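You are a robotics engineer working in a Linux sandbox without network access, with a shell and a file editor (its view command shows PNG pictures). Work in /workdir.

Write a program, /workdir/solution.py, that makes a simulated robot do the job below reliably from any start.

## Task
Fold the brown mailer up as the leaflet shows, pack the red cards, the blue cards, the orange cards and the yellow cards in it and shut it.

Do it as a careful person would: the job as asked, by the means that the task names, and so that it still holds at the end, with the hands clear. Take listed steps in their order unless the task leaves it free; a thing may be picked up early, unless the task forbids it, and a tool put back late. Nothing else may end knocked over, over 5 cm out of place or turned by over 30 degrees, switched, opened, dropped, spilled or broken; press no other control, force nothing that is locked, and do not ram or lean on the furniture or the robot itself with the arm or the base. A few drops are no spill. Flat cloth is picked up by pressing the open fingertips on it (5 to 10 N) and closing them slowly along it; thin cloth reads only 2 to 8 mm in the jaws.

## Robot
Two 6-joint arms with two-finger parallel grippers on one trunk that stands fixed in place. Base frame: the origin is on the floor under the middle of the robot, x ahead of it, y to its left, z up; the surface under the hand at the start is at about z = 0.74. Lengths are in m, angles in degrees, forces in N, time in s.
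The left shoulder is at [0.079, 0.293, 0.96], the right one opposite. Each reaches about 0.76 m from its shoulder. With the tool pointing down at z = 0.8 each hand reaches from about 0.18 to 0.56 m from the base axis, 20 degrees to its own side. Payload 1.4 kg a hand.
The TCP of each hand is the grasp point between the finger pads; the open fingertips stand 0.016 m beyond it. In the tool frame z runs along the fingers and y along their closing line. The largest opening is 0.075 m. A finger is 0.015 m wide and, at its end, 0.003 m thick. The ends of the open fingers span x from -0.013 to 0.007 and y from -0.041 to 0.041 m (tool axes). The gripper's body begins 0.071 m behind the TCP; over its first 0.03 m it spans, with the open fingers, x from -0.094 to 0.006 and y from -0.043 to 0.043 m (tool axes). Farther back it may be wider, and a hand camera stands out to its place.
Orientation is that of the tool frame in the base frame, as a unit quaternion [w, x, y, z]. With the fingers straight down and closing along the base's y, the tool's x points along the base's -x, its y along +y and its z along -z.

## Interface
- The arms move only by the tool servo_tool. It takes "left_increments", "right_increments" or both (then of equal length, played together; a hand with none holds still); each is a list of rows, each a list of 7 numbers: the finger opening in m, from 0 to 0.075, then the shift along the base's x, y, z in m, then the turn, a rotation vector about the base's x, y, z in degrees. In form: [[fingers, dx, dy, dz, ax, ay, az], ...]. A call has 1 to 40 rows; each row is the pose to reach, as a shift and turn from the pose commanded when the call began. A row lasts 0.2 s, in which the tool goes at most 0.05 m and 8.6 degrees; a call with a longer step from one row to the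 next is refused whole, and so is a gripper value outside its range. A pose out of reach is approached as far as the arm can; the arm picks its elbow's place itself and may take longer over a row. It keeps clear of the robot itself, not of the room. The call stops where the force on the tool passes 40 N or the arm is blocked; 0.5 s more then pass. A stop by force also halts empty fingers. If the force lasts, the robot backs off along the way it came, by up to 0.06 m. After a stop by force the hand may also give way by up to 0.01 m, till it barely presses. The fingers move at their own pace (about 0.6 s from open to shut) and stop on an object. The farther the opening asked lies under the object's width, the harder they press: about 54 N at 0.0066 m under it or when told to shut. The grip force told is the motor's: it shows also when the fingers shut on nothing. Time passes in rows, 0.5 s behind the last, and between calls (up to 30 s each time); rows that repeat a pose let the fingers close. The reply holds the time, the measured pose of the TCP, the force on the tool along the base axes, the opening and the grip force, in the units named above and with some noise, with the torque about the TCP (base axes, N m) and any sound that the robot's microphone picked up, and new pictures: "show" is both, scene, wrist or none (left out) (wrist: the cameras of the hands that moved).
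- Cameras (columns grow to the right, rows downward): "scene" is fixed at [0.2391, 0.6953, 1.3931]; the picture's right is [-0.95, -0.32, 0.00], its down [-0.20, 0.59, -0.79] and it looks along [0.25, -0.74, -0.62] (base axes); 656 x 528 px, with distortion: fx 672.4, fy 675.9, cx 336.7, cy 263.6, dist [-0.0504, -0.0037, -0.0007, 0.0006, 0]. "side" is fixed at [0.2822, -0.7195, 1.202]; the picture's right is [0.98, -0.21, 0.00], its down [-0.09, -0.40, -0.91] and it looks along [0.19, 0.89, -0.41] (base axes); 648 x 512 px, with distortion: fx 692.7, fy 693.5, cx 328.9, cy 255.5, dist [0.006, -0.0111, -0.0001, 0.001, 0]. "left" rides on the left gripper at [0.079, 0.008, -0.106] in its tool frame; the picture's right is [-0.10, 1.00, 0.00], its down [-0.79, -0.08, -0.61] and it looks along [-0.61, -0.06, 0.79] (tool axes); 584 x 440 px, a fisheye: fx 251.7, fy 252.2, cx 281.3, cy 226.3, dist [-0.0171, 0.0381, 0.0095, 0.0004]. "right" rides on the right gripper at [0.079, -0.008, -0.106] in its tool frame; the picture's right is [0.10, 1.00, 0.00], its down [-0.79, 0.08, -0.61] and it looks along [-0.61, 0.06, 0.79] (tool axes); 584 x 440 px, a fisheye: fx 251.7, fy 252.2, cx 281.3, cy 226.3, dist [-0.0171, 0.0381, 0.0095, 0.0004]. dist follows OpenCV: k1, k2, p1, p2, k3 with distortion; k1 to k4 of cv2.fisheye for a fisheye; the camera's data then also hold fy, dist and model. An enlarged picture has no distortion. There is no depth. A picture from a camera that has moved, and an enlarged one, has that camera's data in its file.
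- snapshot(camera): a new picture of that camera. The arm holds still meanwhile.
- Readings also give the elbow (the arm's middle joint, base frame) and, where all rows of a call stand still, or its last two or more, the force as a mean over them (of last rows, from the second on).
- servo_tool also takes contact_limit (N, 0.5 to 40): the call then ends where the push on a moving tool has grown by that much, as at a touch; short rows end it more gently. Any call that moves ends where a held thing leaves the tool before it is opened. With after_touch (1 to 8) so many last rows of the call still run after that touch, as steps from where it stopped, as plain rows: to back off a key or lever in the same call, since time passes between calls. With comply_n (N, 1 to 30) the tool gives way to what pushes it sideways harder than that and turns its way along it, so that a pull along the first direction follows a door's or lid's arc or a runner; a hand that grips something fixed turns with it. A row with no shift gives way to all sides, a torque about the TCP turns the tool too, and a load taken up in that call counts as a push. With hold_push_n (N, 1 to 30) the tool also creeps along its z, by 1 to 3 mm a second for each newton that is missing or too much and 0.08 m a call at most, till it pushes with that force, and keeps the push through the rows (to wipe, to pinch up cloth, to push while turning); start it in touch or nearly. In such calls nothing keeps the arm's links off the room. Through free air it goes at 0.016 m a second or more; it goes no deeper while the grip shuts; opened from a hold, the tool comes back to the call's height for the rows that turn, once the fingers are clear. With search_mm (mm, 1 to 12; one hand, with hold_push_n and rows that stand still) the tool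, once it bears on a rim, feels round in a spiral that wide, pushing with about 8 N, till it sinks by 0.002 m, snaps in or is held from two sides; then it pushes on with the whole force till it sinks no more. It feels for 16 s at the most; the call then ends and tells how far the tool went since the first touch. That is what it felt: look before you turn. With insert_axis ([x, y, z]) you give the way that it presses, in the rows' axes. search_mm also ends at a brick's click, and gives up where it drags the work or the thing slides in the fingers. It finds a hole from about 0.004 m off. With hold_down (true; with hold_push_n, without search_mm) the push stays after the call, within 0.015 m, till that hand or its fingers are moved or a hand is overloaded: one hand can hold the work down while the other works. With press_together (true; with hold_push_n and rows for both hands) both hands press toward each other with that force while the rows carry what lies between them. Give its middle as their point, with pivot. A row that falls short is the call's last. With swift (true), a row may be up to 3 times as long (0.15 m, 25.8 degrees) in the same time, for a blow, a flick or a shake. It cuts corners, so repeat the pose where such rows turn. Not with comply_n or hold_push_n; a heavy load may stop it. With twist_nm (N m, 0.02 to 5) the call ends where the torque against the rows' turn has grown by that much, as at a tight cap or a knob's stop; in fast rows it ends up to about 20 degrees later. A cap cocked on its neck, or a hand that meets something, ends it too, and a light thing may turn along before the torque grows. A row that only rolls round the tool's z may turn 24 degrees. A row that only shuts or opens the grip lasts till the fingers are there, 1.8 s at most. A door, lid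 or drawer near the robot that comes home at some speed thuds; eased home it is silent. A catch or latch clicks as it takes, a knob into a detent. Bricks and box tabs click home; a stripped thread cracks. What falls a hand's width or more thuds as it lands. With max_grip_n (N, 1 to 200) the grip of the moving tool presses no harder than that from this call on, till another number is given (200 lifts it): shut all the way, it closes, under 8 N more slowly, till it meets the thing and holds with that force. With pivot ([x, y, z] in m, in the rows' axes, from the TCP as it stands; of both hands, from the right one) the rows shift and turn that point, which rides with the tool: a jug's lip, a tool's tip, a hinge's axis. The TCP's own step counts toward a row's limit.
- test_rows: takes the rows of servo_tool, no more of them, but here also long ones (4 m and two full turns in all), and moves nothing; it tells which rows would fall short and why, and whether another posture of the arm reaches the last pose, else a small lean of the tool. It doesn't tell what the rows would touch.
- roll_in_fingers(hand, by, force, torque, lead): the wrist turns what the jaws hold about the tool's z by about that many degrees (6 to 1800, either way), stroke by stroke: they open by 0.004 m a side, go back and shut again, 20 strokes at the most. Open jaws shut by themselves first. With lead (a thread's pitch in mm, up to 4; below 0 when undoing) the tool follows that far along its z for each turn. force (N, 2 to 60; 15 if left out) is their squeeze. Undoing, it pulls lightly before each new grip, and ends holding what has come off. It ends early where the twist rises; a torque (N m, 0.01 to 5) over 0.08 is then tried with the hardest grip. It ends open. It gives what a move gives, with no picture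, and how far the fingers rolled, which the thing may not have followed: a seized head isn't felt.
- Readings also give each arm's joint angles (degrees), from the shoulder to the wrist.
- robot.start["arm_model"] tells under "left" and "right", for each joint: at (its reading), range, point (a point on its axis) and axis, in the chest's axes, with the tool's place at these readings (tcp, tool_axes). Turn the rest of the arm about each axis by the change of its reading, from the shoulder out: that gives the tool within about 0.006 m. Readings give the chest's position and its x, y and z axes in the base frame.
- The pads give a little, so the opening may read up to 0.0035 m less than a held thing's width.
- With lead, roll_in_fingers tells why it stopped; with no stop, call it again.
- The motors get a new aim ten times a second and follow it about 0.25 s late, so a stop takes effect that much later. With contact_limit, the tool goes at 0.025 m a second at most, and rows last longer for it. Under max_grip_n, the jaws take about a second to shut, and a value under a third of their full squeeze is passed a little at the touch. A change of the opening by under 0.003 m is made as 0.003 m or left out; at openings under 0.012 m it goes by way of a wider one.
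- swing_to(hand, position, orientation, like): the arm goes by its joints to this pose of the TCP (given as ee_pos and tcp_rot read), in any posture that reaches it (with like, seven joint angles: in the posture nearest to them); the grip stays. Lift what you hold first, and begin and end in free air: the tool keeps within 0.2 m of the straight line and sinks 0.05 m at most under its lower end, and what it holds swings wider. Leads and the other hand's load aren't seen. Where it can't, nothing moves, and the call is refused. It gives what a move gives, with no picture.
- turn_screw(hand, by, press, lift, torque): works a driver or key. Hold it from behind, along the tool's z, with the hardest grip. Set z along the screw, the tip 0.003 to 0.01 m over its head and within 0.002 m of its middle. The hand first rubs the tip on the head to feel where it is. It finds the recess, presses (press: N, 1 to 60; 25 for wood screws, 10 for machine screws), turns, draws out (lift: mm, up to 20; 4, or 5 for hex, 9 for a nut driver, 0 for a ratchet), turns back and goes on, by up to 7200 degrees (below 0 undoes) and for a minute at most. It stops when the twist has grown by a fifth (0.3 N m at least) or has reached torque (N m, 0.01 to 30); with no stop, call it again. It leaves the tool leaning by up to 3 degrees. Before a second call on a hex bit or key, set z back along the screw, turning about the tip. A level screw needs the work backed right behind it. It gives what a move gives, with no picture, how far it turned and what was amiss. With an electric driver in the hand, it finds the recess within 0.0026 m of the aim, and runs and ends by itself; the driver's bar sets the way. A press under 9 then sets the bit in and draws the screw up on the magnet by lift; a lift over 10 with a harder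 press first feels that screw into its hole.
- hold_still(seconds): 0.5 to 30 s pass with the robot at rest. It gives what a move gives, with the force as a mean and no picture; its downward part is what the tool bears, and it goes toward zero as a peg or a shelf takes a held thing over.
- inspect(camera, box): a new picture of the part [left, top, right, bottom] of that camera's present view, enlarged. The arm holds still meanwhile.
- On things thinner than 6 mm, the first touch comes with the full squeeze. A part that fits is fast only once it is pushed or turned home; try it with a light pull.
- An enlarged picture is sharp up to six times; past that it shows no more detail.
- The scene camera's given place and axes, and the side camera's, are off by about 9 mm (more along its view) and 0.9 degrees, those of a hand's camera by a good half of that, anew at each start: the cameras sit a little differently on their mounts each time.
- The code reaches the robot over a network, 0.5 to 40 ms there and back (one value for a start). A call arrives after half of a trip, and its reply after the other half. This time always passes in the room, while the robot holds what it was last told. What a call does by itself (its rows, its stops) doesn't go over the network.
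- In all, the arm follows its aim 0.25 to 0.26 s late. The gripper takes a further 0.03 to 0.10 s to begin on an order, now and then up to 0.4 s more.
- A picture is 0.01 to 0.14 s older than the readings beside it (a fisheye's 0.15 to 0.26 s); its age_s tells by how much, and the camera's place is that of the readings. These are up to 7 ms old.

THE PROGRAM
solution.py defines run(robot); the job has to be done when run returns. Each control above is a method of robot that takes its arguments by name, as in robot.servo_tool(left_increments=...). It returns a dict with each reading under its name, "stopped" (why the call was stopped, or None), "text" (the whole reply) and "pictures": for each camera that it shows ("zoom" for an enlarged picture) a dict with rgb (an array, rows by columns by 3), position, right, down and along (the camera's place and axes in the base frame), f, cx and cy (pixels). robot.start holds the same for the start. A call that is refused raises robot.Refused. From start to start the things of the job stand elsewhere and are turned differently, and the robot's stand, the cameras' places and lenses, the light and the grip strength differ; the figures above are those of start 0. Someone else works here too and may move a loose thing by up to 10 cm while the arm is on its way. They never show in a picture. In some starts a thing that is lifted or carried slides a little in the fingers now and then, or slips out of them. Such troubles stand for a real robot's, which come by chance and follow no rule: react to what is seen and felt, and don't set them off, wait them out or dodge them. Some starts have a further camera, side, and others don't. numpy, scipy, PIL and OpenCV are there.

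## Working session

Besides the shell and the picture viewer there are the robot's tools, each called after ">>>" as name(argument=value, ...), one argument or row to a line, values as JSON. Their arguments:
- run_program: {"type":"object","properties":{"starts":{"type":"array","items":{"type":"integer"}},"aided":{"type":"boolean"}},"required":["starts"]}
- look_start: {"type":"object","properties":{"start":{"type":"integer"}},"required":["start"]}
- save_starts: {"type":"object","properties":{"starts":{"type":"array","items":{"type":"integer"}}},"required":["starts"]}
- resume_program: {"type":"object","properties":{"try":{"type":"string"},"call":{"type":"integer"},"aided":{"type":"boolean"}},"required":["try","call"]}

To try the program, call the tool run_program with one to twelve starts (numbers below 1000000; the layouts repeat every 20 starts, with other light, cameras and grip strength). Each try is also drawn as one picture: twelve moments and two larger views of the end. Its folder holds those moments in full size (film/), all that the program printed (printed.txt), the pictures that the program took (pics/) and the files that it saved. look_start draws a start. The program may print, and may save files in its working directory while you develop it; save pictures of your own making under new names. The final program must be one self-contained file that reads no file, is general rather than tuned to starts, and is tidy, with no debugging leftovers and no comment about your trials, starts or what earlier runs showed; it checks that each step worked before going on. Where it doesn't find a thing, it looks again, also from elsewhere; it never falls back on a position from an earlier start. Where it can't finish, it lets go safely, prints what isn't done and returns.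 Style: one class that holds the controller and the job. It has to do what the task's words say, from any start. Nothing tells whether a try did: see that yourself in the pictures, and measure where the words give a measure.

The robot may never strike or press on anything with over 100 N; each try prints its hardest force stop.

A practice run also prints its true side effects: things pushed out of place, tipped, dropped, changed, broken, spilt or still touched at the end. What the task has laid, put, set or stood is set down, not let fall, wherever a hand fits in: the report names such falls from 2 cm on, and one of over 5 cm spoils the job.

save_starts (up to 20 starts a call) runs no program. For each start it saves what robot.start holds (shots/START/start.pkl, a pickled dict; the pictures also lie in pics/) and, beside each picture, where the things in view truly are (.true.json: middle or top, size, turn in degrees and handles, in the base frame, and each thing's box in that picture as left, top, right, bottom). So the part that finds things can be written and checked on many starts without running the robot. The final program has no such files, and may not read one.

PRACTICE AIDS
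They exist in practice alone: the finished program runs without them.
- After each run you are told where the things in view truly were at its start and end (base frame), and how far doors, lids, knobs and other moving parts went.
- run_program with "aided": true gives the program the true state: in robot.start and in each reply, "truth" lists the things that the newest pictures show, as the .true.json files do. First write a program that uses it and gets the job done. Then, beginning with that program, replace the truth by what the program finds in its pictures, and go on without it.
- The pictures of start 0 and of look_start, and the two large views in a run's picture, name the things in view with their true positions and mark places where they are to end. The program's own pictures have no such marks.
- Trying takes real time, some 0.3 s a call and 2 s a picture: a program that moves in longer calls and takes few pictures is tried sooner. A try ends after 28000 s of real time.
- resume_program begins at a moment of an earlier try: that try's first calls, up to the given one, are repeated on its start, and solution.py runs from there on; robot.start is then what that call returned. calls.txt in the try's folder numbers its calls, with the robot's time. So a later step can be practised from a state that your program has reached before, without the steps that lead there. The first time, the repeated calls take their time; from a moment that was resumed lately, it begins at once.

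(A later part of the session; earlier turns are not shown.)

```bash
cd /workdir && cat src/30_fold*
```

```text
    # ---- Holding ----

    def place(self, way):
        return apply(inv(self.box) @ way.pose, TIP)

    def route(self, s, way, height, wide=None):
        """Way points that rise to a height, go round the mailer that wide, and come down to the way point."""
        ways = [self.shifted(w, max(0, height - self.place(w)[2]) * (W - np.clip(w.pose[0, 3] / 150 - 3.2, 0, 0.7) * U))
                for w in (self.goal[s], way)]
        if wide:
            ways[1:1] = [self.shifted(w, max(0, wide - s * self.place(w)[1]) * s * V) for w in ways]
        return ways + [way]

    def hold_down(self, s, spot, R, span=0, slant=20, force=20.0):
        way = self.way([*spot, HALF], R, span, CORNER)
        self.move({s: self.route(s, self.shifted(way, 16 * W - slant * U), 75) + [self.shifted(way, 9 * W)]})
        self.move({s: [way, self.shifted(way, push=-force * W)]}, speed=60)

    def lift_off(self, s, slant=12):
        here = self.shifted(self.goal[s])
        self.move({s: [here, here, self.shifted(here, 12 * W)]}, speed=80)
        above = self.shifted(here, 75 * W - slant * U)
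        self.move({s: [self.shifted(here, 18 * W - slant * U), above, self.shifted(above, max(0, 130 - s * self.place(here)[1]) * s * V)]})

    def park(self, *hands, ahead=0):
        """Takes hands up beside the mailer, where their cameras see all of it."""
        x, y = np.clip(self.box[:2, 3], (300, -60), (400, 70))
        ways = {}
        for s in hands:
            R = lean(s, 0, 25, 50 + ahead / 2)
            ways[s] = self.route(s, Way(pose(R, [x - 20 + ahead, y + s * 165, TABLE + 150] - R @ TIP), 75, np.zeros(3)), 150)
        self.move(ways, speed=160, rest=1)

    # ---- Creasing ----

    def pinch_up(self, s, edge, inward, R, length, force, angle):
        """Raises a flat panel with one hand: one fingertip presses on the card beyond the crease while
        the other squeezes the panel's edge and rolls it up. Tells whether the edge stayed on the pad."""
        across = V * np.sign(inward @ R[:, 1])
        foot = edge + (length + 74) / 2 * inward + HALF * W

        def at(a, grip, push=0.0):
            reach = foot - edge - length * ((1 - cos(a)) * inward + sin(a) * W) + HALF * W
            span = 75 if grip == 75 else np.linalg.norm(reach)
            roll = rot(np.cross(W, inward) * np.arctan2(-reach[2], reach @ inward))
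            way = self.way(foot, roll @ R, grip, CORNER + across * span / 2, -push * W)
            return way._replace(at=CORNER + across * span / 5)

        self.move({s: self.route(s, self.shifted(at(0, 75), 10 * W), 75)})
        self.settle(s)
        self.move({s: [at(0, 75), at(0, 75, force)]}, speed=50, rest=1)
        self.move({s: at(0, 20, force)}, speed=400, rest=7, max_grip_n=0.55 * force)
        first = self.opening(s)
        if first > length:
            self.move({s: [at(a, 20, force) for a in np.linspace(0, angle, 5)[1:]]}, speed=18, rest=2)
        held = first > length and self.opening(s) > length - 6
        self.note('pinch', first, self.opening(s), self.tip(s, CORNER - across * self.opening(s) / 2)[2])
        self.move({s: self.goal[s]._replace(grip=75)}, speed=400, rest=3, max_grip_n=200)
        loose = self.shifted(self.goal[s])
        self.move({s: [loose, self.shifted(loose, 12 * W - 6 * inward), self.shifted(at(8, 75), 40 * W - 8 * inward)]}, speed=80)
        return held

    def bend(self, s, panel, at, first, most, limit=14.0, by_side=True, by_edge=0):
        """Folds a crease with the way points at(angle), where the finger lies over the panel's side edge
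        or its far edge. The arm is soft, so at each step it pushes as hard as it was pushed back at
        the last, square to the contact so as not to slip. Up to the angle `by_edge` the pad bears on
        the bare edge, and leads by force rather than by place. Gives the angle reached."""
        axis, reached, force = PANELS[panel].axis, first, 0.0
        self.move({s: at(first)}, speed=60)
        for _ in range(30):
            step, extra = (5, 1.2) if reached < by_edge else (np.clip((most - reached) / 3, 5, 12), 0)
            angle = reached + step
            way, T = at(angle), panel_poses({**self.angles, panel: angle})[panel]
            normal, outward = T[:3, 2], T[:3, :3] @ np.cross(W, axis)
            edge = outward if by_side else T[:3, :3] @ axis
            finger = unit(np.cross(np.cross(edge, self.box[:3, :3].T @ way.pose[:3, 2]), edge))
            push = unit(normal - 0.1 * outward - 0.8 * min(0, normal @ finger) * finger)
            self.move({s: self.shifted(way, push=(force + extra) * push)}, speed=70)
            lever = (apply(inv(T), self.place(way)) - PANELS[panel].point) @ np.cross(W, axis)
            lag = (self.place(way) - self.tip(s)) @ push / (push @ normal)
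            reached, force = max(reached, angle - np.degrees(lag / max(lever, 35))), max(0, self.load(s) @ push)
            self.angles[panel] = max(first, 0.654 * reached - 8)
            self.trace(panel, reached, force, T[:3, :3].T @ (self.tip(s) - self.place(way)))
            if reached > most - 3 or force > limit:
                break
        return reached

    def set_crease(self, s, panel, at, first, most, rest, away, **options):
        """Folds a crease, holds it so that it springs back less, and takes the finger away."""
        most = self.bend(s, panel, at, first, most, **options)
        self.move({s: self.goal[s]._replace(push=0.75 * self.goal[s].push)})
        self.peek('pressed', at=(100, 0, 20))
        self.dwell(30)
        back = [at(a) for a in np.linspace(max(most, rest), rest, 7)]
        self.move({s: back + [self.shifted(back[-1], away)]}, speed=80)

    def fold_over(self, s, panel, crease, length, R, hold, most):
        """Gets a pad behind a panel's raised edge and folds the panel over while the other hand holds:
        first by its edge, then by its face."""
        inward, first = np.cross(PANELS[panel].axis, W), max(12, self.angles[panel] - 15)
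        pad, slope = TIP - V * 20 * np.sign(inward @ R[:, 1]), np.degrees(np.arcsin(inward @ R[:, 2]))

        def at(a):
            along, normal = sin(a) * W - cos(a) * inward, -sin(a) * inward - cos(a) * W
            bite = 14 * (sin(slope) * inward - cos(slope) * W if a < 90 - slope else -along)
            place = crease + length * along + HALF * normal + bite
            return self.way(place + max(0, 2 - place[2]) * W, R, 40, pad)

        self.move({s: self.route(s, self.shifted(at(first), 25 * W - 18 * inward), 45) + [self.shifted(at(first), 4 * W - 10 * inward)]}, speed=90)
        self.hold_down(-s, *hold)
        self.move({s: self.shifted(at(first), -6 * inward)}, speed=60)
        self.set_crease(s, panel, at, first, most, 60, 48 * W - 8 * inward, by_side=False, by_edge=40)
        self.lift_off(-s)

    def dwell(self, seconds):
        """Card that is held folded springs back less."""
        for _ in range(round(seconds / 30)):
            self.reading = self.robot.hold_still(seconds=30)

    def make_room(self, s):
        """Takes the other hand out to its own side."""
        other = self.goal[-s]
        rise, shift = max(0, 85 - self.place(other)[2]) * W, max(0, 190 + s * self.place(other)[1]) * -s * V
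        self.move({-s: [self.shifted(other, rise), self.shifted(other, rise + shift)]})

    def lift_panel(self, name, least, s, edge, inward, R, length, force, angle=40):
        """Gets a flat panel's edge off the table, so that a finger finds room under it."""
        def attempt(_):
            self.arrange()
            self.make_room(s)
            held = self.pinch_up(s, edge, inward, R, length, force, angle - max(0, self.angles.get(name, 0)))
            self.angles[name] = 12 if held else 3
            self.look(name)

        self.insist(lambda: self.angles.get(name, 0) > least, attempt, 'a panel does not come off the table', 5)

    def crease_wing(self, s, most):
        name = 'wing', s
        self.lift_panel(name, 6, s, np.array([200, s * 130, 0]), -s * V, lean(s, 0, 33), 48, 20, 36)
        self.fold_over(s, name, np.array([200, s * 82, 0]), 48, lean(s, 20, 33), ((185, -s * 26), lean(-s, 22, 25)), most)
        self.look(name)

    def lift_side(self, s):
        self.lift_panel(('inner', s), 8.5, s, np.array([0, s * 213.2, 0]), -s * V, lean(s, 0, 15), 59, 20, 45)

    def crease_front_wall(self, s, most):
        self.lift_panel('front', 6, s, np.array([-121.7, s * 40, 0]), U, lean(s, 0, 20, 90), 57.7, 26)
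        self.fold_over(s, 'front', np.array([-64, s * 22, 0]), 57.7, lean(s, -18, 38, 90), ((23, -s * 30), lean(-s, -2, 36, 90), 0, 0, 25), most)
        self.angles.update({('front ear', s): -20, ('front ear', -s): -20})
        self.look('front', ('front ear', s), ('front ear', -s))

    def slide(self, target):
        """Draws the blank over the table with a fingertip on each side wall."""
        def spot(s, box, height=0.0, push=(0, 0, 0)):
            R, u = lean(s, 0, 4, 80), np.clip(285 - apply(self.box, s * 135 * V)[0], 10, 50)
            return Way(pose(R, apply(box, (u, s * 135, HALF + height)) - R @ TIP), 0, np.array(push, float))

        press = -12 * W
        self.move({s: self.route(s, spot(s, self.box, 9), 75) for s in HAND})
        self.move({s: [spot(s, self.box), spot(s, self.box, 0, press)] for s in HAND}, speed=40, rest=1)
        drag = {s: press + 6 * unit((spot(s, target).pose - spot(s, self.box).pose)[:3, 3] + 1e-6) for s in HAND}
        self.move({s: [spot(s, blend(self.box, target, t), 0, drag[s]) for t in np.linspace(0, 1, 5)] for s in HAND}, speed=60, rest=1)
        self.move({s: [spot(s, target, 0, press), spot(s, target), spot(s, target, 75)] for s in HAND}, speed=80)
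        self.box = target

    def sweep(self, panel, angle, spot, R, gap=0.0, grip=0.0, finger=(1, -1)):
        """The way point behind a panel whose crease is at that angle."""
        return self.against({**self.angles, panel: angle}, panel, spot, R, grip, finger, gap)

    def above_table(self, way, height=1.5):
        low = apply(inv(self.box) @ way.pose, finger_points(way.grip))[:, 2].min()
        return way._replace(pose=self.shifted(way, max(0, height - HALF - low) * W).pose)

    def wing_grip(self, s, grip=0.0, back=0.0, pitch=0.0, rise=0.0, force=0.0):
        """The way point astride an upright wing, for the back wall's angle and the lid's pitch; the force bends the wall."""
        lid = panel_poses({'back': back, 'lid': pitch - back})['lid']
        way = self.way(apply(lid, (148, s * (82 + 15 * cos(self.angles['wing', s])), 19.5 + rise)), lid[:3, :3] @ lean(s), grip, np.zeros(3), force * (cos(back) * W - sin(back) * U))
        return way._replace(at=apply(inv(way.pose) @ self.box @ lid, (105, s * (82 - 35 * sin(back)), 0)))

    def crease_flap(self, s, most):
        """One hand lifts a flat lid by its wing, so that the other gets a finger under the flap."""
        def at(a, gap=0.0):
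            spot = np.interp(a, [25, 90], [285, 280]), s * np.interp(a, [15, 50, 150], [60, 57, 52])
            R, grip = lean(s, np.interp(a, [50, 130], [62, 45]), 18), np.interp(a, [100, 140], [40, 0])
            return self.above_table(self.sweep('flap', a, spot, R, gap, grip, (s,)))

        first = max(15, self.angles.get('flap', 0))
        start = at(first, gap=1)
        self.move({s: self.route(s, self.shifted(start, 22 * s * V + 5 * W), 75, 130)})
        if self.angles.get('flap', 0) < 15:
            self.move({-s: self.route(-s, self.wing_grip(-s, 40, rise=58), 62) + [self.wing_grip(-s, 40)]})
            self.move({-s: self.wing_grip(-s)}, speed=60, rest=4)
            self.move({-s: self.wing_grip(-s, pitch=2.5, rise=15)}, speed=60, rest=1)
            self.peek('lifted', at=(200, 0, 20))
            self.move({s: start}, speed=50, rest=1)
            self.peek('under', at=(200, 0, 20))
            self.move({-s: [self.wing_grip(-s, grip, pitch=2, rise=9) for grip in (0, 30)]}, speed=60, rest=2)
            self.peek('freed', at=(200, 0, 20))
            self.move({-s: self.wing_grip(-s, 30, rise=62)})
        self.hold_down(-s, (197, s * 15), lean(-s, 28, 28), slant=0, force=26)
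        self.peek('held', at=(200, 0, 20))
        self.set_crease(s, 'flap', at, first, most, 45, 50 * s * V + 50 * W)
        self.lift_off(-s)
        self.look('flap')

    def crease_back_wall(self, s, most):
        """Takes the lid by a wing and carries it over the base, nearly level: that folds the back wall
        forward and the lid back, out of the hands' way. Then draws the blank to the station."""
        at = partial(self.wing_grip, s)
        R, first = lean(-s, 12, 34, 90), self.angles.get('back', 0)
        pitch = first + self.angles.get('lid', 0)
        self.move({s: self.route(s, at(40, first, pitch, 58), 62) + [at(40, first, pitch)]})
        self.hold_down(-s, (-22, -s * 21), R, slant=0, force=26)
        self.move({s: at(0, first, pitch)}, speed=60, rest=4)
        self.note('wing grip', self.opening(s))
        arc = np.linspace(first, most, 10)[1:]
        force = np.interp(arc, [30, 70], [9.5, 7.3])
        self.move({s: [at(0, a, a / 12, 0, f) for a, f in zip(arc, force)],
                   -s: [self.shifted(self.goal[-s], push=0.85 * f * sin(a) * U - 26 * W) for a, f in zip(arc, force)]}, speed=60, rest=2)
        self.peek('z')
        self.dwell(30)
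        self.move({s: [at(0, a, 12) for a in np.linspace(most, 92, 5)], -s: self.shifted(self.goal[-s], push=-18 * W)}, speed=60, rest=2)
        self.lift_off(-s, slant=0)
        self.make_room(s)
        self.angles.update(back=88, lid=-75)
        self.box = self.station = self.far
        self.move({s: at(0, 92, 12)}, speed=70, rest=2)
        self.move({s: at(30, 92, 12)}, speed=100, rest=2)
        self.move({s: at(30, 92, 12, 55)})
        self.angles.update({'back': 75, 'lid': -70, ('back ear', s): -10, ('back ear', -s): -10})
        self.look('back', 'lid', ('back ear', s), ('back ear', -s))

    def crease_ear(self, s, end, most):
        """Folds an ear in past the right angle; `end` is 1 at the back and -1 at the front."""
        name = ('back ear' if end > 0 else 'front ear', s)

        def at(a, gap=0.0):
            R = lean(s, 52, 32) if end > 0 else lean(s, np.interp(a, [100, 140], [-12, 0]), 38, 90)
            return self.sweep(name, a, (end * 87, s * 135), R, gap)

        first = self.angles.get(name, 0)
        start = at(first, gap=12)
        self.hold_base(-s)
        self.move({s: self.route(s, self.shifted(start, 30 * s * V + 25 * W), 85, 175) + [start]})
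        self.set_crease(s, name, at, first, most, 65, 45 * s * V + 25 * W, limit=6)
        self.lift_off(-s, slant=0)
        self.look(name, name[0].split()[0], 'lid')

    def hold_base(self, s):
        self.hold_down(s, (-14, s * 34), lean(s, 0, 28, 84), slant=0, force=18)

    def hold_ear(self, s):
        """Takes a back ear and presses it onto the base, which sets the back wall upright."""
        ear, first = ('back ear', s), self.angles['back']
< truncated lines 255-282 >
...  return self.way((32, s * 77, 54), lean(s, 61, 9), 42, pad, -down * (W + 0.06 * s * V))._replace(at=pad - 12 * W)

    def show(self, s, tag):
        self.note(self.tip(s, TIP - s * V * self.opening(s) / 2), self.load(s), self.tip(-s, TIP - s * V * self.opening(-s) / 2), self.opening(-s), self.heard)
        self.peek(None, half=130, at=(0, s * 40, 50), cams=CFG.get('cams', ('scene', 'side')))
        self.tell(tag, s)

    def raise_side(self, s):
        """Swings a side wall up against the ears and bends its top over them. Tells whether the finger ends on that top."""
        outer, top, inner = (('outer', s), ('top', s), ('inner', s))
        first, curl, skew = self.angles.get(outer, 0), self.angles.get(top, 0) + self.angles[inner], 0 if self.locked else 0.2

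        def behind(angle, over=0.0, inward=0.0, down=0.0):
            R, grip = lean(s, np.interp(angle, [0, 20, 80], [32, 44, 59]), 8), np.interp(angle, [60, 90], [0, 48])
            if curl < 70:
                spot = np.interp(angle, [30, 90], [0, 30]), s * np.interp(angle, [0, 30, 70], [206, 194, 170])
                way = self.against({outer: angle, top: over, inner: curl + min(angle, 5)}, inner, spot, R, grip, (-s,))
            else:
                way = self.against({outer: angle}, outer, (30, s * (141 - over / 4)), R, min(42, 3 * max(0, over - 6)), (-s,))
            return self.shifted(self.above_table(way, 2), push=inward * (skew * U - s * V) - down * W)

        ready = self.shifted(behind(first), (12 + first / 3) * s * V)
        self.move({s: self.route(s, self.shifted(ready, 6 * s * V + 6 * W), 85, 200) + [ready]})
        self.settle(s)
        self.bend(s, outer, lambda a: behind(a, min(a, 6)), first, 84, 8, by_side=False)
        self.show(s, 'risen')
        stages = (15, 7, 4), (30, 6, 9), (50, 3 if curl < 70 else 6, 11), (70, 1 if curl < 70 else 5, 12)
        self.move({s: [behind(90, *stage) for stage in stages] + [self.on_wall(s, 12)]}, speed=40, rest=1)
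        self.show(s, 'over')
        _, v, w = self.tip(s, TIP - s * V * 21)
        on_top = s * v < 84 and w > 43 or MOCK
        self.angles.update({outer: 50, top: 50, inner: 65} if on_top else {outer: 45})
        return on_top

    def latch_side(self, s):
        """The far hand leaves its hold and pinches the side wall flat; the near hand presses the tabs
        into their slots. Tells whether they clicked."""
        def astride(v, w, down=0.0, gap=0.0):
            grip = 94.8 - v + gap
            return self.way((-16, s * v, w), lean(s, 0, 34), grip, TIP - s * V * grip / 2, -down * W)

        loose, self.heard = self.shifted(self.goal[-s]), []
        free = loose._replace(grip=30) if self.place(loose)[2] > 10 else loose
        rise = (85 - self.place(loose)[2]) * W
        self.move({-s: [loose, loose, free, free, self.shifted(free, 15 * W), self.shifted(free, rise), astride(20, 85, gap=-30), astride(62, 76, gap=10)]}, speed=80)
        self.show(s, 'above')
        self.settle(-s)
        self.move({-s: [astride(62, 50, 2, 8), astride(63, 38, 6, 3), astride(65, 24, 4, 1), astride(68, 9, 3, 1)],
                   s: [self.on_wall(s, down) for down in (12, 12, 8, 4)]}, speed=40, rest=1)
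        for down in (9, 15, 21):
            if self.tip(-s)[2] > 16:
                self.show(s, 'stuck')
                self.move({-s: astride(66, 9, down, 2)}, speed=40, rest=2)
        self.show(s, 'down')
        self.move({-s: [astride(68, 9, 3, 1), astride(76, 8, 1), astride(85.8, 8)], s: self.on_wall(s, 1)}, speed=30)
        for rest in (3, 10):
            for force, grip in ((3, 0), (16, 0), (20, 12), (25, 12), (29, 12)):
                self.move({s: self.on_wall(s, force), -s: self.goal[-s]._replace(grip=grip)}, speed=60, rest=rest)
                self.show(s, 'press %d' % force)
                if len(self.heard) > 1 or self.opening(-s) < 5 or CFG.get('fail', 0) and force == 16 and CFG.pop('fail'):
                    return bool(self.heard)
        return bool(self.heard)

    def build_side(self, s):
        if self.angles.get(('outer', s), 0) < 25:
            self.arrange()
        if self.locked:
            self.hold_base(-s)
        else:
            self.hold_ear(-s)
            self.stand_front(s)
            self.look('front', hands=[s])
        self.raise_side(s)
        latched = self.latch_side(s) or MOCK
        free = self.shifted(self.goal[-s], grip=30 if latched else 60)
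        self.move({-s: free, s: self.on_wall(s, 6)}, speed=100, rest=3, max_grip_n=200)
        self.move({-s: [self.shifted(free, 70 * W - 16 * U), self.shifted(free, 75 * W - 16 * U - 120 * s * V)]}, speed=80)
        loose = self.on_wall(s, 0)
        self.move({s: [loose, loose, self.shifted(loose, 9 * W + 8 * s * V), self.shifted(loose, 25 * W + 70 * s * V)]}, speed=80)
        walls = 'front', 'back', *((name, s) for name in ('outer', 'top', 'inner', 'front ear', 'back ear'))
        if latched:
            self.locked.update(dict.fromkeys(walls, 90))
            self.angles.update(self.locked)
        self.look(*(name for name in walls if name not in self.locked), 'lid')

    def wall_grip(self, s, ahead, grip, rise=0.0, down=0.0):
        return self.way((-27 - rise / 4, s * 90, 42 + rise), lean(s, 0, ahead), grip, TIP, -down * W)

    def carry_box(self, s, station):
        self.move({s: self.route(s, self.wall_grip(s, 25, 30, 35), 85) + [self.wall_grip(s, 25, 30)]})
        self.move({s: self.wall_grip(s, 25, 0)}, speed=80, rest=3)
        self.box = station
        self.move({s: self.wall_grip(s, 25, 0)}, speed=60, rest=2)
        self.move({s: self.wall_grip(s, 25, 30)}, speed=80, rest=2)

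    def lid_push(self, s, a, gap=0.0):
        spot = np.interp(a, [-30, 10], [208, 225]), s * np.interp(a, [-20, 30], [62, 30])
        return self.sweep('lid', a, spot, lean(s, np.interp(a, [0, 30, 70], [58, 50, 35]), 12), gap)

    def raise_lid(self, s, most=28):
        """One hand holds a side wall while the other swings the lid up and past upright."""
        first = self.angles['lid']
        start, free, held = self.lid_push(s, first, gap=8), self.wall_grip(-s, 52, 30), self.wall_grip(-s, 52, 0)
        self.move({-s: free, s: self.route(s, self.shifted(start, 50 * s * V), 85, 170) + [start]})
        self.move({-s: [held, held, self.shifted(held, push=-8 * W)]}, speed=80, rest=2)
        self.bend(s, 'lid', partial(self.lid_push, s), first, most, 6)
        self.peek('raised', half=150, at=(0, 0, 80))
        self.move({s: [self.lid_push(s, most), self.lid_push(s, -10)]}, speed=80)
        self.move({-s: [held, free, free, self.shifted(free, 26 * W - 24 * U), self.shifted(free, 34 * W - 24 * U - 60 * s * V)]}, speed=80)
        self.angles['lid'] = 3

    def hold_wall(self, s, force=24):
        way = self.way((5, s * 91, 59.8), lean(s, 32, 10), 0, CORNER + s * 2.5 * V)
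        self.move({s: [self.shifted(way, 20 * W + 50 * s * V), self.shifted(way, 7 * W)]}, speed=80, rest=1)
        self.settle(s)
        self.move({s: [way, self.shifted(way, push=-force * W)]}, speed=40, rest=1)

    def bend_lid(self, s, most=76):
        self.set_crease(s, 'lid', partial(self.lid_push, s), 0, most, 22, 50 * W + 60 * s * V, limit=6)

    def ridge_grip(self, s, lid, flap, grip, out):
        """The way point with one fingertip on the lid and the other on the flap, astride their crease."""
        poses = panel_poses({**self.angles, 'lid': lid, 'flap': flap})
        (along, _, up), (down, _, front) = -poses['lid'][:3, :3].T, poses['flap'][:3, :3].T * [[1], [1], [-1]]
        R = lean(s, out, 28, 90)
        span = grip * R[:, 1] * np.sign(R[0, 1])
        behind, _ = np.linalg.lstsq(np.c_[along, -down], span + HALF * (front - up), rcond=None)[0]
        return self.way(apply(poses['lid'], (246.6, 0, 0)) + behind * along + HALF * up - span / 2, R, grip, CORNER)

    def follow(self, s, ways, most):
        """Goes through way points against a force: at each, the soft arm pushes as hard as it was pushed back."""
        for way in ways:
            for _ in range(4):
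                push = self.load(s) * (1, 0, 1)
                self.move({s: self.shifted(way, push=push * most / max(most, np.linalg.norm(push)))}, speed=40)
                if np.linalg.norm((self.tip(s) - self.place(way))[::2]) < 4:
                    break

    def shut_lid(self, s, flap=112):
        def show(tag):
            self.note(self.tip(s) - self.place(self.goal[s]), self.load(s))
            self.peek(tag, half=130, at=(0, 0, 80))

        start = self.ridge_grip(s, self.angles['lid'], self.angles['flap'], 50, 5)
        self.move({s: self.route(s, self.shifted(start, 25 * W), 175)})
        self.move({s: start}, speed=40)
        self.follow(s, [self.ridge_grip(s, *stage) for stage in ((45, 75, 47, 0), (50, 90, 45, -5), (54, 102, 43, -10), (57, flap, 42, -13))], 11)
        show('bent in')
        self.follow(s, [self.ridge_grip(s, a, flap, 42, -15) for a in (63, 68)], 11)
        show('at wall')
        self.follow(s, [self.ridge_grip(s, *stage) for stage in ((73, 106, 42, -15), (77, 98, 42, -13), (79, 88, 44, -9))], 11)
        show('entered')

        def on_lid(a, force, out=3):
            R = lean(s, out, 28, 90)
            lid = panel_poses({**self.angles, 'lid': a})['lid']
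            return self.way(apply(lid, (209, 0, -HALF)), R, 60, CORNER + V * np.sign(R[0, 1]) * 30, force * lid[:3, 2])

        self.move({s: on_lid(80, 4, -5)}, speed=40, rest=2)
        show('let go')
        for force in (5, 9, 14):
            self.move({s: on_lid(90, force)}, speed=40, rest=3)
            show('press %d' % force)
        self.dwell(30)
        up = self.shifted(on_lid(90, 0), 80 * W + 20 * U)
        self.move({s: [on_lid(90, 0), up, self.shifted(up, 190 * s * V)]}, speed=60)
        self.angles.update(dict.fromkeys(('lid', 'flap', ('wing', LEFT), ('wing', RIGHT)), 90))
        self.peek('shut', half=150, at=(0, 0, 80))

    # ---- The job ----

    def insist(self, done, attempt, failure, tries=4):
        for count in range(tries):
            if done():
                return
            try:
                attempt(count)
            except Stopped as stop:
                self.note('STOPPED', stop)
                self.back_off()
                self.look(*self.loose_creases())
        if not done():
            raise Setback(failure)

    def back_off(self):
        """Sets a held pack down, lets go, and draws the hands back along their fingers and up."""
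        for s in HAND:
            if self.goal[s].grip == 0 and self.holds_pack(s):
                with suppress(Stopped):
                    self.move({s: self.shifted(self.goal[s], (4 - self.tip(s)[2]) * W)}, speed=25, contact_limit=6)
        for _ in range(3):
            loose = {s: Way(self.tool(s), min(75, self.opening(s) + 12), np.zeros(3)) for s in HAND}
            back = {s: way._replace(pose=way.pose @ pose(np.eye(3), -35 * W)) for s, way in loose.items()}
            with suppress(Stopped):
                self.move(loose, speed=80, rest=3, max_grip_n=200)
                self.move({s: [way, self.shifted(way, max(0, 120 - self.place(way)[2]) * W)] for s, way in back.items()}, speed=60)
                return

    def at_station(self):
        off, (shift, angle) = inv(self.station) @ self.box, (36, 10) if self.locked else (14, 4)
        return np.linalg.norm(off[:2, 3]) < shift and off[0, 0] > cos(angle)

    def arrange(self):
        """Brings the mailer to its station, and clears the table round it while a side wall lies flat."""
        built = [s for s in HAND if ('outer', s) in self.locked]

        def attempt(_):
            if built:
                self.carry_box(built[0], self.station)
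            else:
                self.slide(self.station)
            self.look()
            clear()

        def clear():
            if len(built) < 2:
                self.clear_table()

        clear()
        self.insist(self.at_station, attempt, 'the mailer does not slide into reach', 5)

    def crease(self, name, least, fold, most):
        """Folds a crease, farther each time, till it stays at the least angle."""
        def attempt(count):
            self.arrange()
            fold(most + 5 * count)

        self.insist(lambda: self.angles.get(name, 0) >= least, attempt, 'a crease does not stay folded')

    def crease_lid(self):
        self.crease(('wing', LEFT), 83, partial(self.crease_wing, LEFT), 155)
        self.crease('flap', 58, partial(self.crease_flap, RIGHT), 108)
        self.crease(('wing', RIGHT), 83, partial(self.crease_wing, RIGHT), 155)

    def crease_walls(self):
        self.crease('back', 55, partial(self.crease_back_wall, LEFT), 144)
        self.crease('front', 75, partial(self.crease_front_wall, RIGHT), 152)
        for s in HAND:
            self.lift_side(s)

    def crease_ears(self):
        for s in HAND:
            for end, name in ((-1, 'front ear'), (1, 'back ear')):
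                self.crease((name, s), 86, partial(self.crease_ear, s, end), 157)

    def build_sides(self, sides=(RIGHT, LEFT)):
        for s in sides:
            self.insist(lambda: ('outer', s) in self.locked, lambda _: self.build_side(s), 'a side wall does not latch')

    def pack_all(self):
        def attempt(colour, count):
            if colour not in self.packs or count % 4 == 3:
                self.packs.pop(colour, None)
                self.look_inside()
                self.park(*HAND)
                self.find_packs([view for *_, view in self.tour(LOOKOUTS[-2:])])
                return
            self.arrange()
            T = self.packs[colour]
            handy, taken = self.handy(self.side_of(T)), grown(footprint(panel_corners(self.box, self.angles)), 50)
            approach = grown(footprint([[T[:2, 3], T[:2, 3] - (120, 0)]]), 45)
            if not (self.pack(colour) or self.shift_pack(colour, taken, handy) or self.evict(taken | approach, [colour])):
                raise Setback(f'no hand can get at the {colour} cards')
            self.look()

        for colour in COLOURS:
            self.insist(lambda: colour in self.packed, partial(attempt, colour), f'the {colour} cards are not in the mailer', 11)

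    def close_box(self):
        def swing_up(_):
            self.carry_box(LEFT, self.station)
            self.raise_lid(RIGHT)
            self.look('lid')

        def shut(count):
            self.hold_wall(LEFT)
            self.look('lid', hands=[RIGHT])
            if self.angles['lid'] < 20:
                self.bend_lid(RIGHT)
                self.look('lid', 'flap', hands=[RIGHT])
            self.shut_lid(RIGHT)
            self.lift_off(LEFT, slant=0)
            self.dwell(30)
            self.look('lid')

        self.station = pose(turn(W, -22), self.far[:3, 3])
        self.insist(lambda: self.angles['lid'] > -10 and self.at_station(), swing_up, 'the lid does not stay up')
        self.insist(lambda: self.angles['lid'] > 86, shut, 'the lid does not stay shut', 5)
```

```bash
cd /workdir && sed -n 250,285p src/30_fold.py; cat src/20_look.py src/25_pack.py
```

```text
        self.hold_down(s, (-14, s * 34), lean(s, 0, 28, 84), slant=0, force=18)

    def hold_ear(self, s):
        """Takes a back ear and presses it onto the base, which sets the back wall upright."""
        ear, first = ('back ear', s), self.angles['back']

        def at(a, grip=0.0, down=0.0):
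            place = apply(panel_poses({**self.angles, 'back': a})[ear], (92, s * 130, 0))
            return self.way(place, turn(V, 90 - a) @ lean(s, 0, 32, 90 - self.angles[ear]), grip, TIP, -down * W)

        self.move({s: self.route(s, self.shifted(at(first, 36), 42 * W), 90)})
        self.settle(s)
        self.move({s: at(first, 36)}, speed=80)
        self.move({s: at(first)}, speed=60, rest=3)
        self.move({s: [at(a, 0, 5) for a in np.linspace(first, 90, 4)] + [at(90, 0, 16)]}, speed=50)
        self.angles['back'] = 90
        self.note('ear grip', self.opening(s))

    def stand_front(self, s):
        """Nudges the front wall upright, or its ear would prop up the side wall's top."""
        at = partial(self.sweep, 'front', spot=(-107, s * 28), R=lean(s, -10, 36, 90))
        start = at(self.angles['front'], gap=10)
        self.move({s: self.route(s, start, 85)})
        self.move({s: self.shifted(at(94), push=1.2 * U)}, speed=50)
        self.dwell(30)
        self.peek('front', half=130, at=(-30, 0, 40))
        self.move({s: start}, speed=50)
        self.angles['front'] = 88

    def on_wall(self, s, down):
        """The way point with the upper finger pressing on a side wall's top, and the lower one beside the wall."""
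        pad = TIP - s * V * 21
        return self.way((32, s * 77, 54), lean(s, 61, 9), 42, pad, -down * (W + 0.06 * s * V))._replace(at=pad - 12 * W)

    def show(self, s, tag):
        self.note(self.tip(s, TIP - s * V * self.opening(s) / 2), self.load(s), self.tip(-s, TIP - s * V * self.opening(-s) / 2), self.opening(-s), self.heard)
    # ---- Seeing ----

    def posture(self, s):
        """The joint angles, with the gears' backlash on the side that they last moved from."""
        return self.joints(s) - BACKLASH * self.drive[s][1] / JOINT_LAG

    def eye(self, s, q):
        return nudged(self.stand @ self.chain(s, q + self.slack(s, q))[0] @ self.mount[s], self.trim[s][6:])

    def picture(self, camera):
        picture = self.robot.snapshot(camera=camera)['pictures'][camera]
        return View(picture, materials(picture['rgb']), camera_pose(picture), (9, 0.9))

    def view(self, s):
        return self.picture(HAND[s])._replace(eye=self.eye(s, self.posture(s)), play=(0.7, 0.2))

    def lookout(self, s, x, y, height, *tilt):
        R = lean(s, *tilt)
        return Way(pose(R, [x, np.clip(self.box[1, 3], -40, 40) + s * y, TABLE + height] - R @ TIP), 75, np.zeros(3))

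    def tour(self, lookouts):
        """Takes each hand's camera round the lookouts; gives the hand, its posture and the view of each."""
        shots = []
        self.move({s: self.lookout(s, *lookouts[-1]) for s in HAND})
        for s in HAND:
            for place in lookouts:
                self.move({s: self.lookout(s, *place)}, speed=160, rest=1)
                shots.append((s, self.posture(s), self.view(s)))
        return shots

    def fit_arms(self, sights):
        """Sets the joints' offsets, the cameras' mounts, the trunk's stand and the blank's place so that
        each posture puts its camera where its picture of the blank was taken from."""
        box, spread = self.box, np.r_[12, 12, 1.2, 5, 0.5, 1, np.tile([1, 1, 1, 2, 2, 2, 4, 4, 5, 0.5, 0.5, 0.5], 2)]

        def errors(x):
            y = x * spread
            self.box = nudged(box, [*y[:2], 0, 0, 0, y[2]])
            self.stand = hinge([*y[4:6], 0], np.array([380, 0, TABLE]), np.radians(1)) @ pose(np.eye(3), y[3] * W)
            self.trim = dict(zip(HAND, y[6:].reshape(2, 12)))
            gaps = [self.mount[s] @ inv(self.box @ seen) @ self.eye(s, q) @ inv(self.mount[s]) for s, q, seen in sights]
            return np.r_[np.ravel([np.r_[D[:3, 3], 3 * np.degrees(rotvec(D[:3, :3]))] for D in gaps]) / 0.6, x]

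        fit = least_squares(errors, np.zeros(len(spread)), loss='soft_l1', f_scale=2, max_nfev=15)
        return 0.6 * np.linalg.norm(errors(fit.x)[:6 * len(sights)]) / np.sqrt(1 + 6 * len(sights))

    def sight(self, view, search):
        """The view with its camera where the flat blank's edges put it, or None if they do not show."""
        if search:
            seen = find_shape([view], self.box, {}, np.arange(-9, 10, 3), 60)
            view = view._replace(eye=self.box @ inv(seen) @ view.eye)
        view, = refine([view._replace(play=(15, 3))], self.box, {}, (0.01,) * 3, {}, REACHES if search else REACHES[2:])[2]
        evidence = support([view], self.box, {})
        return view if (evidence > 0.2).sum() > max(120, 3 * (evidence < -0.15).sum()) else None

    def find_blank(self):
        """Finds the flat blank with the fixed cameras; gives the scene camera's pose in its frame."""
        views = [self.picture(camera) for camera in ('scene', 'side') if camera in self.robot.start['pictures']]
        rough = find_shape(views, pose(np.eye(3), [330, 0, TABLE + HALF]), {}, np.arange(-45, 46, 3), 220)
        self.box, _, views = refine(views, rough, {}, (10, 10, 3), {}, REACHES)
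        return inv(self.box) @ views[0].eye

    def calibrate(self):
        """The arms lie some degrees from their readings: measures that against the flat blank, which
        has to lie still meanwhile. Gives the views that it took."""
        for _ in range(4):
            scene = self.find_blank()
            shots = self.tour(LOOKOUTS)
            self.log('tour', [(s, q, view.picture) for s, q, view in shots])
            still = agreement([self.picture('scene')._replace(eye=self.box @ scene)], self.box, {})
            self.note('still', 100 * still)
            if still < 0.1:
                continue
            for search in (True, False):
                views = [self.sight(view._replace(eye=self.eye(s, q)), search) for s, q, view in shots]
                sights = [(s, q, inv(self.box) @ view.eye) for (s, q, _), view in zip(shots, views) if view]
                error = self.fit_arms(sights)
            self.note('calibration', [sum(t[0] == s for t in sights) for s in HAND], error * 10)
            if error < 1.5 and all(sum(hand == s for hand, *_ in sights) > 6 for s in HAND):
                self.scene = self.box @ scene
                return [view._replace(eye=self.eye(s, q)) for s, q, view in shots]
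        raise Setback('the flat blank is not to be seen')

    def survey(self, views):
        """Maps the table, the packs, and how high the other things stand."""
        green, paper = (sum(from_above(view, name, 0) for view in views) for name in ('table', 'paper'))
        self.table = footprint([GRID[grown(grown(green >= 4, -8), 8)]]) > 0
        self.ground = np.zeros(self.table.shape)
        self.find_packs(views)
        loose = grown(footprint(panel_corners(self.box, {}) + [pack_corners(T) for T in self.packs.values()]), 12)
        other = grown(grown((green < 2) & ~loose & (GRID[..., 0] > GRID[self.table][:, 0].min() + 20), -8), 8)
        leaflet = other & (paper >= 2) & (GRID[..., 0] > 550)
        self.ground = np.max([60 * (other & self.table), 1.9 * CELL * np.cumsum(leaflet, 0), 125 * (GRID[..., 0] < 175)], 0)
        self.choose_stations()

    def choose_stations(self):
        """The lid is creased near the robot and the walls farther out, both as far left as leaves the packs room."""
        top = GRID[self.table]
        near, middle = np.clip(top[:, 0].min() + 40, 275, 320), np.clip(top[:, 1].max() - 284, -52, 80)
        self.near, self.far = (pose(np.eye(3), [x, middle, TABLE + HALF]) for x in (near, 395))
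        self.station = self.near

    def find_packs(self, views, colours=COLOURS, within=150):
        """Finds packs on the table, each near where it was last if that is known. Tells whether all were seen."""
        seen = True
        for colour in (colour for colour in colours if colour not in self.packed):
            near = covered([self.packs[colour]], within) if colour in self.packs else True
            T = find_pack(views, colour, self.table & (self.ground == 0) & near)
            if T is None:
                seen = False
            else:
                self.packs[colour] = T
        return seen

    def match(self, views, box, creases):
        """The mailer's place and crease angles near the expected ones, and how well the views bear them out."""
        angles = dict(self.angles)
        box, _, views = refine(views, box, angles, (8, 8, 3), {}, REACHES[1:6])
        for name in creases:
            expected = angles.get(name, 0)
            angles[name] = scan_crease(views, box, angles, name, expected - max(45, expected), expected + 45)
        box, angles, views = refine(views, box, angles, (3, 3, 1), {name: 3.0 for name in angles if name not in self.locked}, REACHES[3:])
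        return Fit(agreement(views, box, angles), box, angles)

    def look(self, *creases, hands=HAND):
        """Finds the mailer and the packs anew, and measures the creases named."""
        for ahead in (0, 80):
            self.park(*hands, ahead=ahead)
            views = [self.view(s) for s in hands] + [self.picture('scene')._replace(eye=self.scene, play=(1, 0.1))]
            self.log('look', ([(v.picture, v.eye, v.play) for v in views], self.box, dict(self.angles), creases))
            fit = self.match(views, self.box, creases)
            if fit.score < 0.22:
                moved = self.match(views, find_shape(views, self.box, self.angles, np.arange(-36, 37, 3), 140), creases)
                fit = moved if moved.score > fit.score else fit
            if np.linalg.norm((fit.box - self.box)[:2, 3]) > 15:
                fit = self.match(views, fit.box, creases)
            self.share = fit.score
            if fit.score > 0.12:
                _, self.box, self.angles = fit
                self.find_packs(views)
                return
            creases = self.loose_creases()
        raise Setback('the mailer is not to be seen')

    def loose_creases(self):
        return [name for name in PANELS if name in self.angles and name not in self.locked]
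    # ---- Packs ----

    def obstacles(self, but):
        """Maps of how high things stand within reach of a finger and of the hand's bulk, without one pack."""
        things = panel_corners(self.box, self.angles) + [pack_corners(T) for colour, T in self.packs.items() if colour != but]
        heights = np.max([self.ground] + [footprint([P]) * (P[:, 2].max() - TABLE) for P in things], 0)
        return [TABLE + cv2.dilate(heights, cv2.getStructuringElement(cv2.MORPH_ELLIPSE, (n, n))) for n in (3, 13)]

    def passable(self, s, ways, obstacles):
        """Whether the arm can go through the way points with its hand clear of things."""
        poses = [blend(a.pose, b.pose, t) for a, b in zip([self.goal[s]] + ways, ways) for t in (1 / 3, 2 / 3, 1)]
        fingers = finger_points(ways[-1].grip)[::3]
        for T in poses[::-1]:
            F, B = apply(T, fingers), apply(T, BULK[:, :3])
            if (F[:, 2] < on_map(obstacles[0], F)).any() or (B[:, 2] - BULK[:, 3] < on_map(obstacles[1], B) + 5).any():
                return False
        q, (low, high) = self.joints(s), self.arm[s]['range'].T
        for T in poses:
            q, reached = self.solve(s, T, q)
            if not reached or (np.minimum(q - low, high - q) < JOINT_MARGIN).any():
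                return False
        return True

    def side_of(self, T):
        return LEFT if T[1, 3] > self.station[1, 3] else RIGHT

    def grasp(self, s, T, tilt, grip=59.0):
        """The way point with the fingers astride a pack, leaning along it."""
        R = T[:3, :3] @ lean(s, 0, tilt)
        return Way(pose(R, apply(T, 3 * W) - R @ (TIP - 6 * W)), grip, np.zeros(3))

    def grasps(self, T, tilts, obstacles):
        """The hands, the pack's poses (it is the same after half a turn) and the tilts that would do."""
        for s in (self.side_of(T), -self.side_of(T)):
            for tilt in tilts:
                for held in sorted((T, nudged(T, 180 * np.r_[0, 0, 0, W])), key=lambda T: -T[0, 0] + s * T[1, 0]):
                    if self.passable(s, self.route(s, self.grasp(s, held, tilt), 150), obstacles):
                        yield s, held, tilt

    def busy(self):
        """Where the blank and the hands need the table while the mailer is folded."""
        x, y = self.near[:2, 3]
        zones = (200, 468, -228, 228), (360, 420, -262, 262), (200, 515, -158, 158), (200, x + 325, -155, 0), (200, 800, -120, 120)
        sweep = [P for t in np.linspace(0, 1, 5) for P in panel_corners(blend(self.box, self.station, t), self.angles)]
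        return footprint([[(a, y + b) for a in zone[:2] for b in zone[2:]] for zone in zones] + sweep) > 0

    def spots(self, s, taken, toward):
        """Poses for a pack on the free table: near a point, and turned so that the hand can lean outward."""
        free = grown(self.table, -4) & ~grown(taken | (self.ground > 0), 6) & (GRID[..., 0] > 360)
        outline = PACK * [(x, y, 0) for x in np.linspace(-1, 1, 7) for y in np.linspace(-1, 1, 5)]
        places, found = GRID[::2, ::2][free[::2, ::2]] + PACK[2] * W, []
        for swing in range(-30, 91, 15):
            R = turn(W, -s * swing)
            fit = places[on_map(free, places[:, None] + outline @ R.T).all(1)]
            cost = np.linalg.norm(fit[:, :2] - toward, axis=1) + 0.3 * abs(swing) + np.maximum(0, fit[:, 0] - 580 + abs(swing))
            found += [(cost[i], pose(R, fit[i])) for i in np.argsort(cost)[:150:6]]
        return [P for _, P in sorted(found, key=lambda spot: spot[0])]

    def pick(self, colour, s, held, tilt):
        """Tells whether the pack was still there and is now in the fingers."""
        self.make_room(s)
        self.move({s: self.route(s, self.shifted(self.grasp(s, held, tilt), 55 * W), 150)}, speed=160, rest=1)
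        if not self.find_packs([self.view(s)], [colour], 40):
            return False
        T = self.packs[colour]
        T = T if T[:3, 0] @ held[:3, 0] > 0 else nudged(T, 180 * np.r_[0, 0, 0, W])
        self.note('pick', colour, s, tilt, (T - held)[:2, 3])
        if np.linalg.norm(apply(T, 30 * U) - apply(held, 30 * U)) > 12:
            return False
        self.move({s: self.shifted(self.grasp(s, T, tilt), 18 * W)}, speed=80, rest=1)
        self.settle(s)
        self.move({s: self.grasp(s, T, tilt)}, speed=50, rest=1)
        self.move({s: self.grasp(s, T, tilt, 0)}, speed=400, rest=6, max_grip_n=12)
        if not self.holds_pack(s):
            self.let_go(s)
            return False
        self.move({s: self.shifted(self.goal[s], 26 * W)}, speed=60)
        return True

    def holds_pack(self, s):
        self.note('opening', self.opening(s))
        return 38 < self.opening(s) < 52

    def set_down(self, s, carry, down):
        """Carries a pack through the way points, and lays it down unless it has left the fingers."""
        self.move({s: carry}, speed=100, rest=1)
        if self.holds_pack(s):
            self.settle(s)
            self.move({s: down + [self.shifted(down[-1], push=-1.5 * W)]}, speed=40, rest=1)
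        self.let_go(s)

    def let_go(self, s):
        free = self.shifted(self.goal[s], grip=52)
        self.move({s: free}, speed=400, rest=3, max_grip_n=200)
        self.move({s: free._replace(pose=free.pose @ pose(np.eye(3), -70 * W))}, speed=70)

    def shift_pack(self, colour, taken, toward):
        """Moves a pack off the taken part of the table, toward a point. Tells whether there was a way."""
        obstacles = self.obstacles(colour)
        taken = taken | covered([T for name, T in self.packs.items() if name != colour], 8)
        grasps = list(islice(self.grasps(self.packs[colour], TILTS, obstacles), 3))
        for s, held, tilt in grasps:
            reach = self.route(s, self.grasp(s, held, tilt), 150)
            for spot in self.spots(s, taken, toward):
                down = self.grasp(s, spot, tilt)
                if self.passable(s, reach + [self.shifted(way, 26 * W) for way in (reach[-1], down)] + [down], obstacles):
                    self.note('shift', colour, held[:2, 3], spot[:2, 3], np.degrees(rotvec(spot[:3, :3])[2]))
                    if self.pick(colour, s, held, tilt):
                        self.set_down(s, [self.shifted(down, rise * W, 0) for rise in (26, 10)], [down._replace(grip=0)])
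                        self.packs[colour] = spot
                    return True
        return not grasps and self.drag_pack(colour, obstacles)

    def drag_pack(self, colour, obstacles):
        """Draws a pack that no hand can grasp into the open with a fingertip. Tells whether there was a way."""
        def distance(P):
            return np.linalg.norm(P[:2, 3] - self.handy(s))

        T = self.packs[colour]
        s, here = self.side_of(T), covered([T], 8)
        goals = [nudged(T, [*far * turn(W, a)[0], 0, 0, 0]) for far in range(30, 210, 25) for a in range(0, 360, 10)]
        for goal in sorted(goals, key=distance)[:120]:
            track = footprint([np.r_[pack_corners(T), pack_corners(goal)]]) > here
            if (obstacles[0][track] > TABLE).any() or not self.table[track].all():
                continue
            if distance(goal) > distance(T) - 40 and not any(self.grasps(goal, TILTS, obstacles)):
                continue
            for tilt in DRAG_TILTS:
                R = lean(s, *tilt)
                on, there = (Way(pose(R, apply(P, PACK[2] * W) - R @ TIP), 0, np.zeros(3)) for P in (T, goal))
                reach = self.route(s, self.shifted(on, 10 * W), 150)
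                if self.passable(s, reach + [self.shifted(there, 10 * W)], obstacles):
                    self.note('drag', colour, T[:2, 3], goal[:2, 3], tilt)
                    pull = 3 * unit((goal - T)[:3, 3]) - 6 * W
                    self.make_room(s)
                    self.move({s: reach}, speed=160)
                    self.move({s: [on, on._replace(push=-6 * W), on._replace(push=pull), there._replace(push=pull), there, there, self.shifted(there, 30 * W)]}, speed=50)
                    self.packs[colour] = goal
                    return True
        return False

    def handy(self, s):
        """Where a hand picks up best."""
        return 430, self.station[1, 3] + s * 200

    def lying_on(self, taken):
        """The packs that lie on a part of the table, the farthest first."""
        found = [colour for colour, T in self.packs.items() if (covered([T]) & grown(taken, -4)).any()]
        return sorted(found, key=lambda colour: -self.packs[colour][0, 3])

    def evict(self, taken, but=()):
        """Moves one of the packs off a part of the table. Tells whether there was a way."""
        return any(self.shift_pack(colour, taken, self.packs[colour][:2, 3]) for colour in self.lying_on(taken) if colour not in but)

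    def clear_table(self):
        """Moves the packs that lie in the way of the folding; where there is no room, first their neighbours."""
        for _ in range(10):
            busy = self.busy()
            crowding = self.lying_on(busy)
            wanted = (spot for T in map(self.packs.get, crowding) for spot in self.spots(self.side_of(T), busy, T[:2, 3])[:40])
            if not (self.evict(busy) or any(self.evict(busy | covered([spot], 10), crowding) for spot in wanted)):
                self.note('left crowding', list(crowding)) if crowding else 0
                return
            self.look()

    def look_inside(self):
        """Finds the packs in the box from above it."""
        s = LEFT if self.box[1, 3] > 0 else RIGHT
        self.make_room(s)
        self.move({s: self.route(s, self.way((-95, 0, 215), lean(s, 0, 16, 25), 75, self.mount[s][:3, 3]), 115)}, rest=1)
        view, floor = self.view(s), footprint(panel_corners(self.box, {})[:1]) > 0
        self.log('inside', ([(view.picture, view.eye, view.play)], self.box, dict(self.angles), ()))
        for colour in COLOURS:
            T = None if MOCK else find_pack([view], colour, floor)
            if T is not None and on_map(floor, T[:3, 3]):
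                self.packed[colour] = inv(self.box) @ T
                self.packs.pop(colour, None)
        self.note('inside', *[(c, T[:2, 3].round().tolist(), round(np.degrees(np.arctan(-T[0, 0] / T[1, 0])))) for c, T in self.packed.items()])

    def pack(self, colour):
        """Lays a pack in its quarter of the box. The hand leans away from the nearer wall to keep its fingers off it."""
        u, roll = (30, -16) if COLOURS.index(colour) < 2 else (-26, 11)
        side = (LEFT, RIGHT)[COLOURS.index(colour) % 2]
        for s, held, tilt in self.grasps(self.packs[colour], PACKING_TILTS, self.obstacles(colour)):
            def at(u, v, rise, roll=roll):
                T = pose(turn(V, roll) @ turn(W, -s * 90), [u, v, HALF + PACK[2] * cos(roll) + PACK[1] * sin(abs(roll)) + rise])
                return self.grasp(s, self.box @ T, tilt, 0)

            if self.pick(colour, s, held, tilt):
                carry = [at(0, s * 200, 26, 0), at(0, s * 160, 66, 0), at(u / 2, side * 41, 66), at(u, side * 41, 24)]
                self.set_down(s, carry, [at(u, side * 41, 4), at(u, side * 34.5, 0)])
                self.look_inside()
                if MOCK: self.packed[colour] = self.packs.pop(colour)
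            return True
        return False
```

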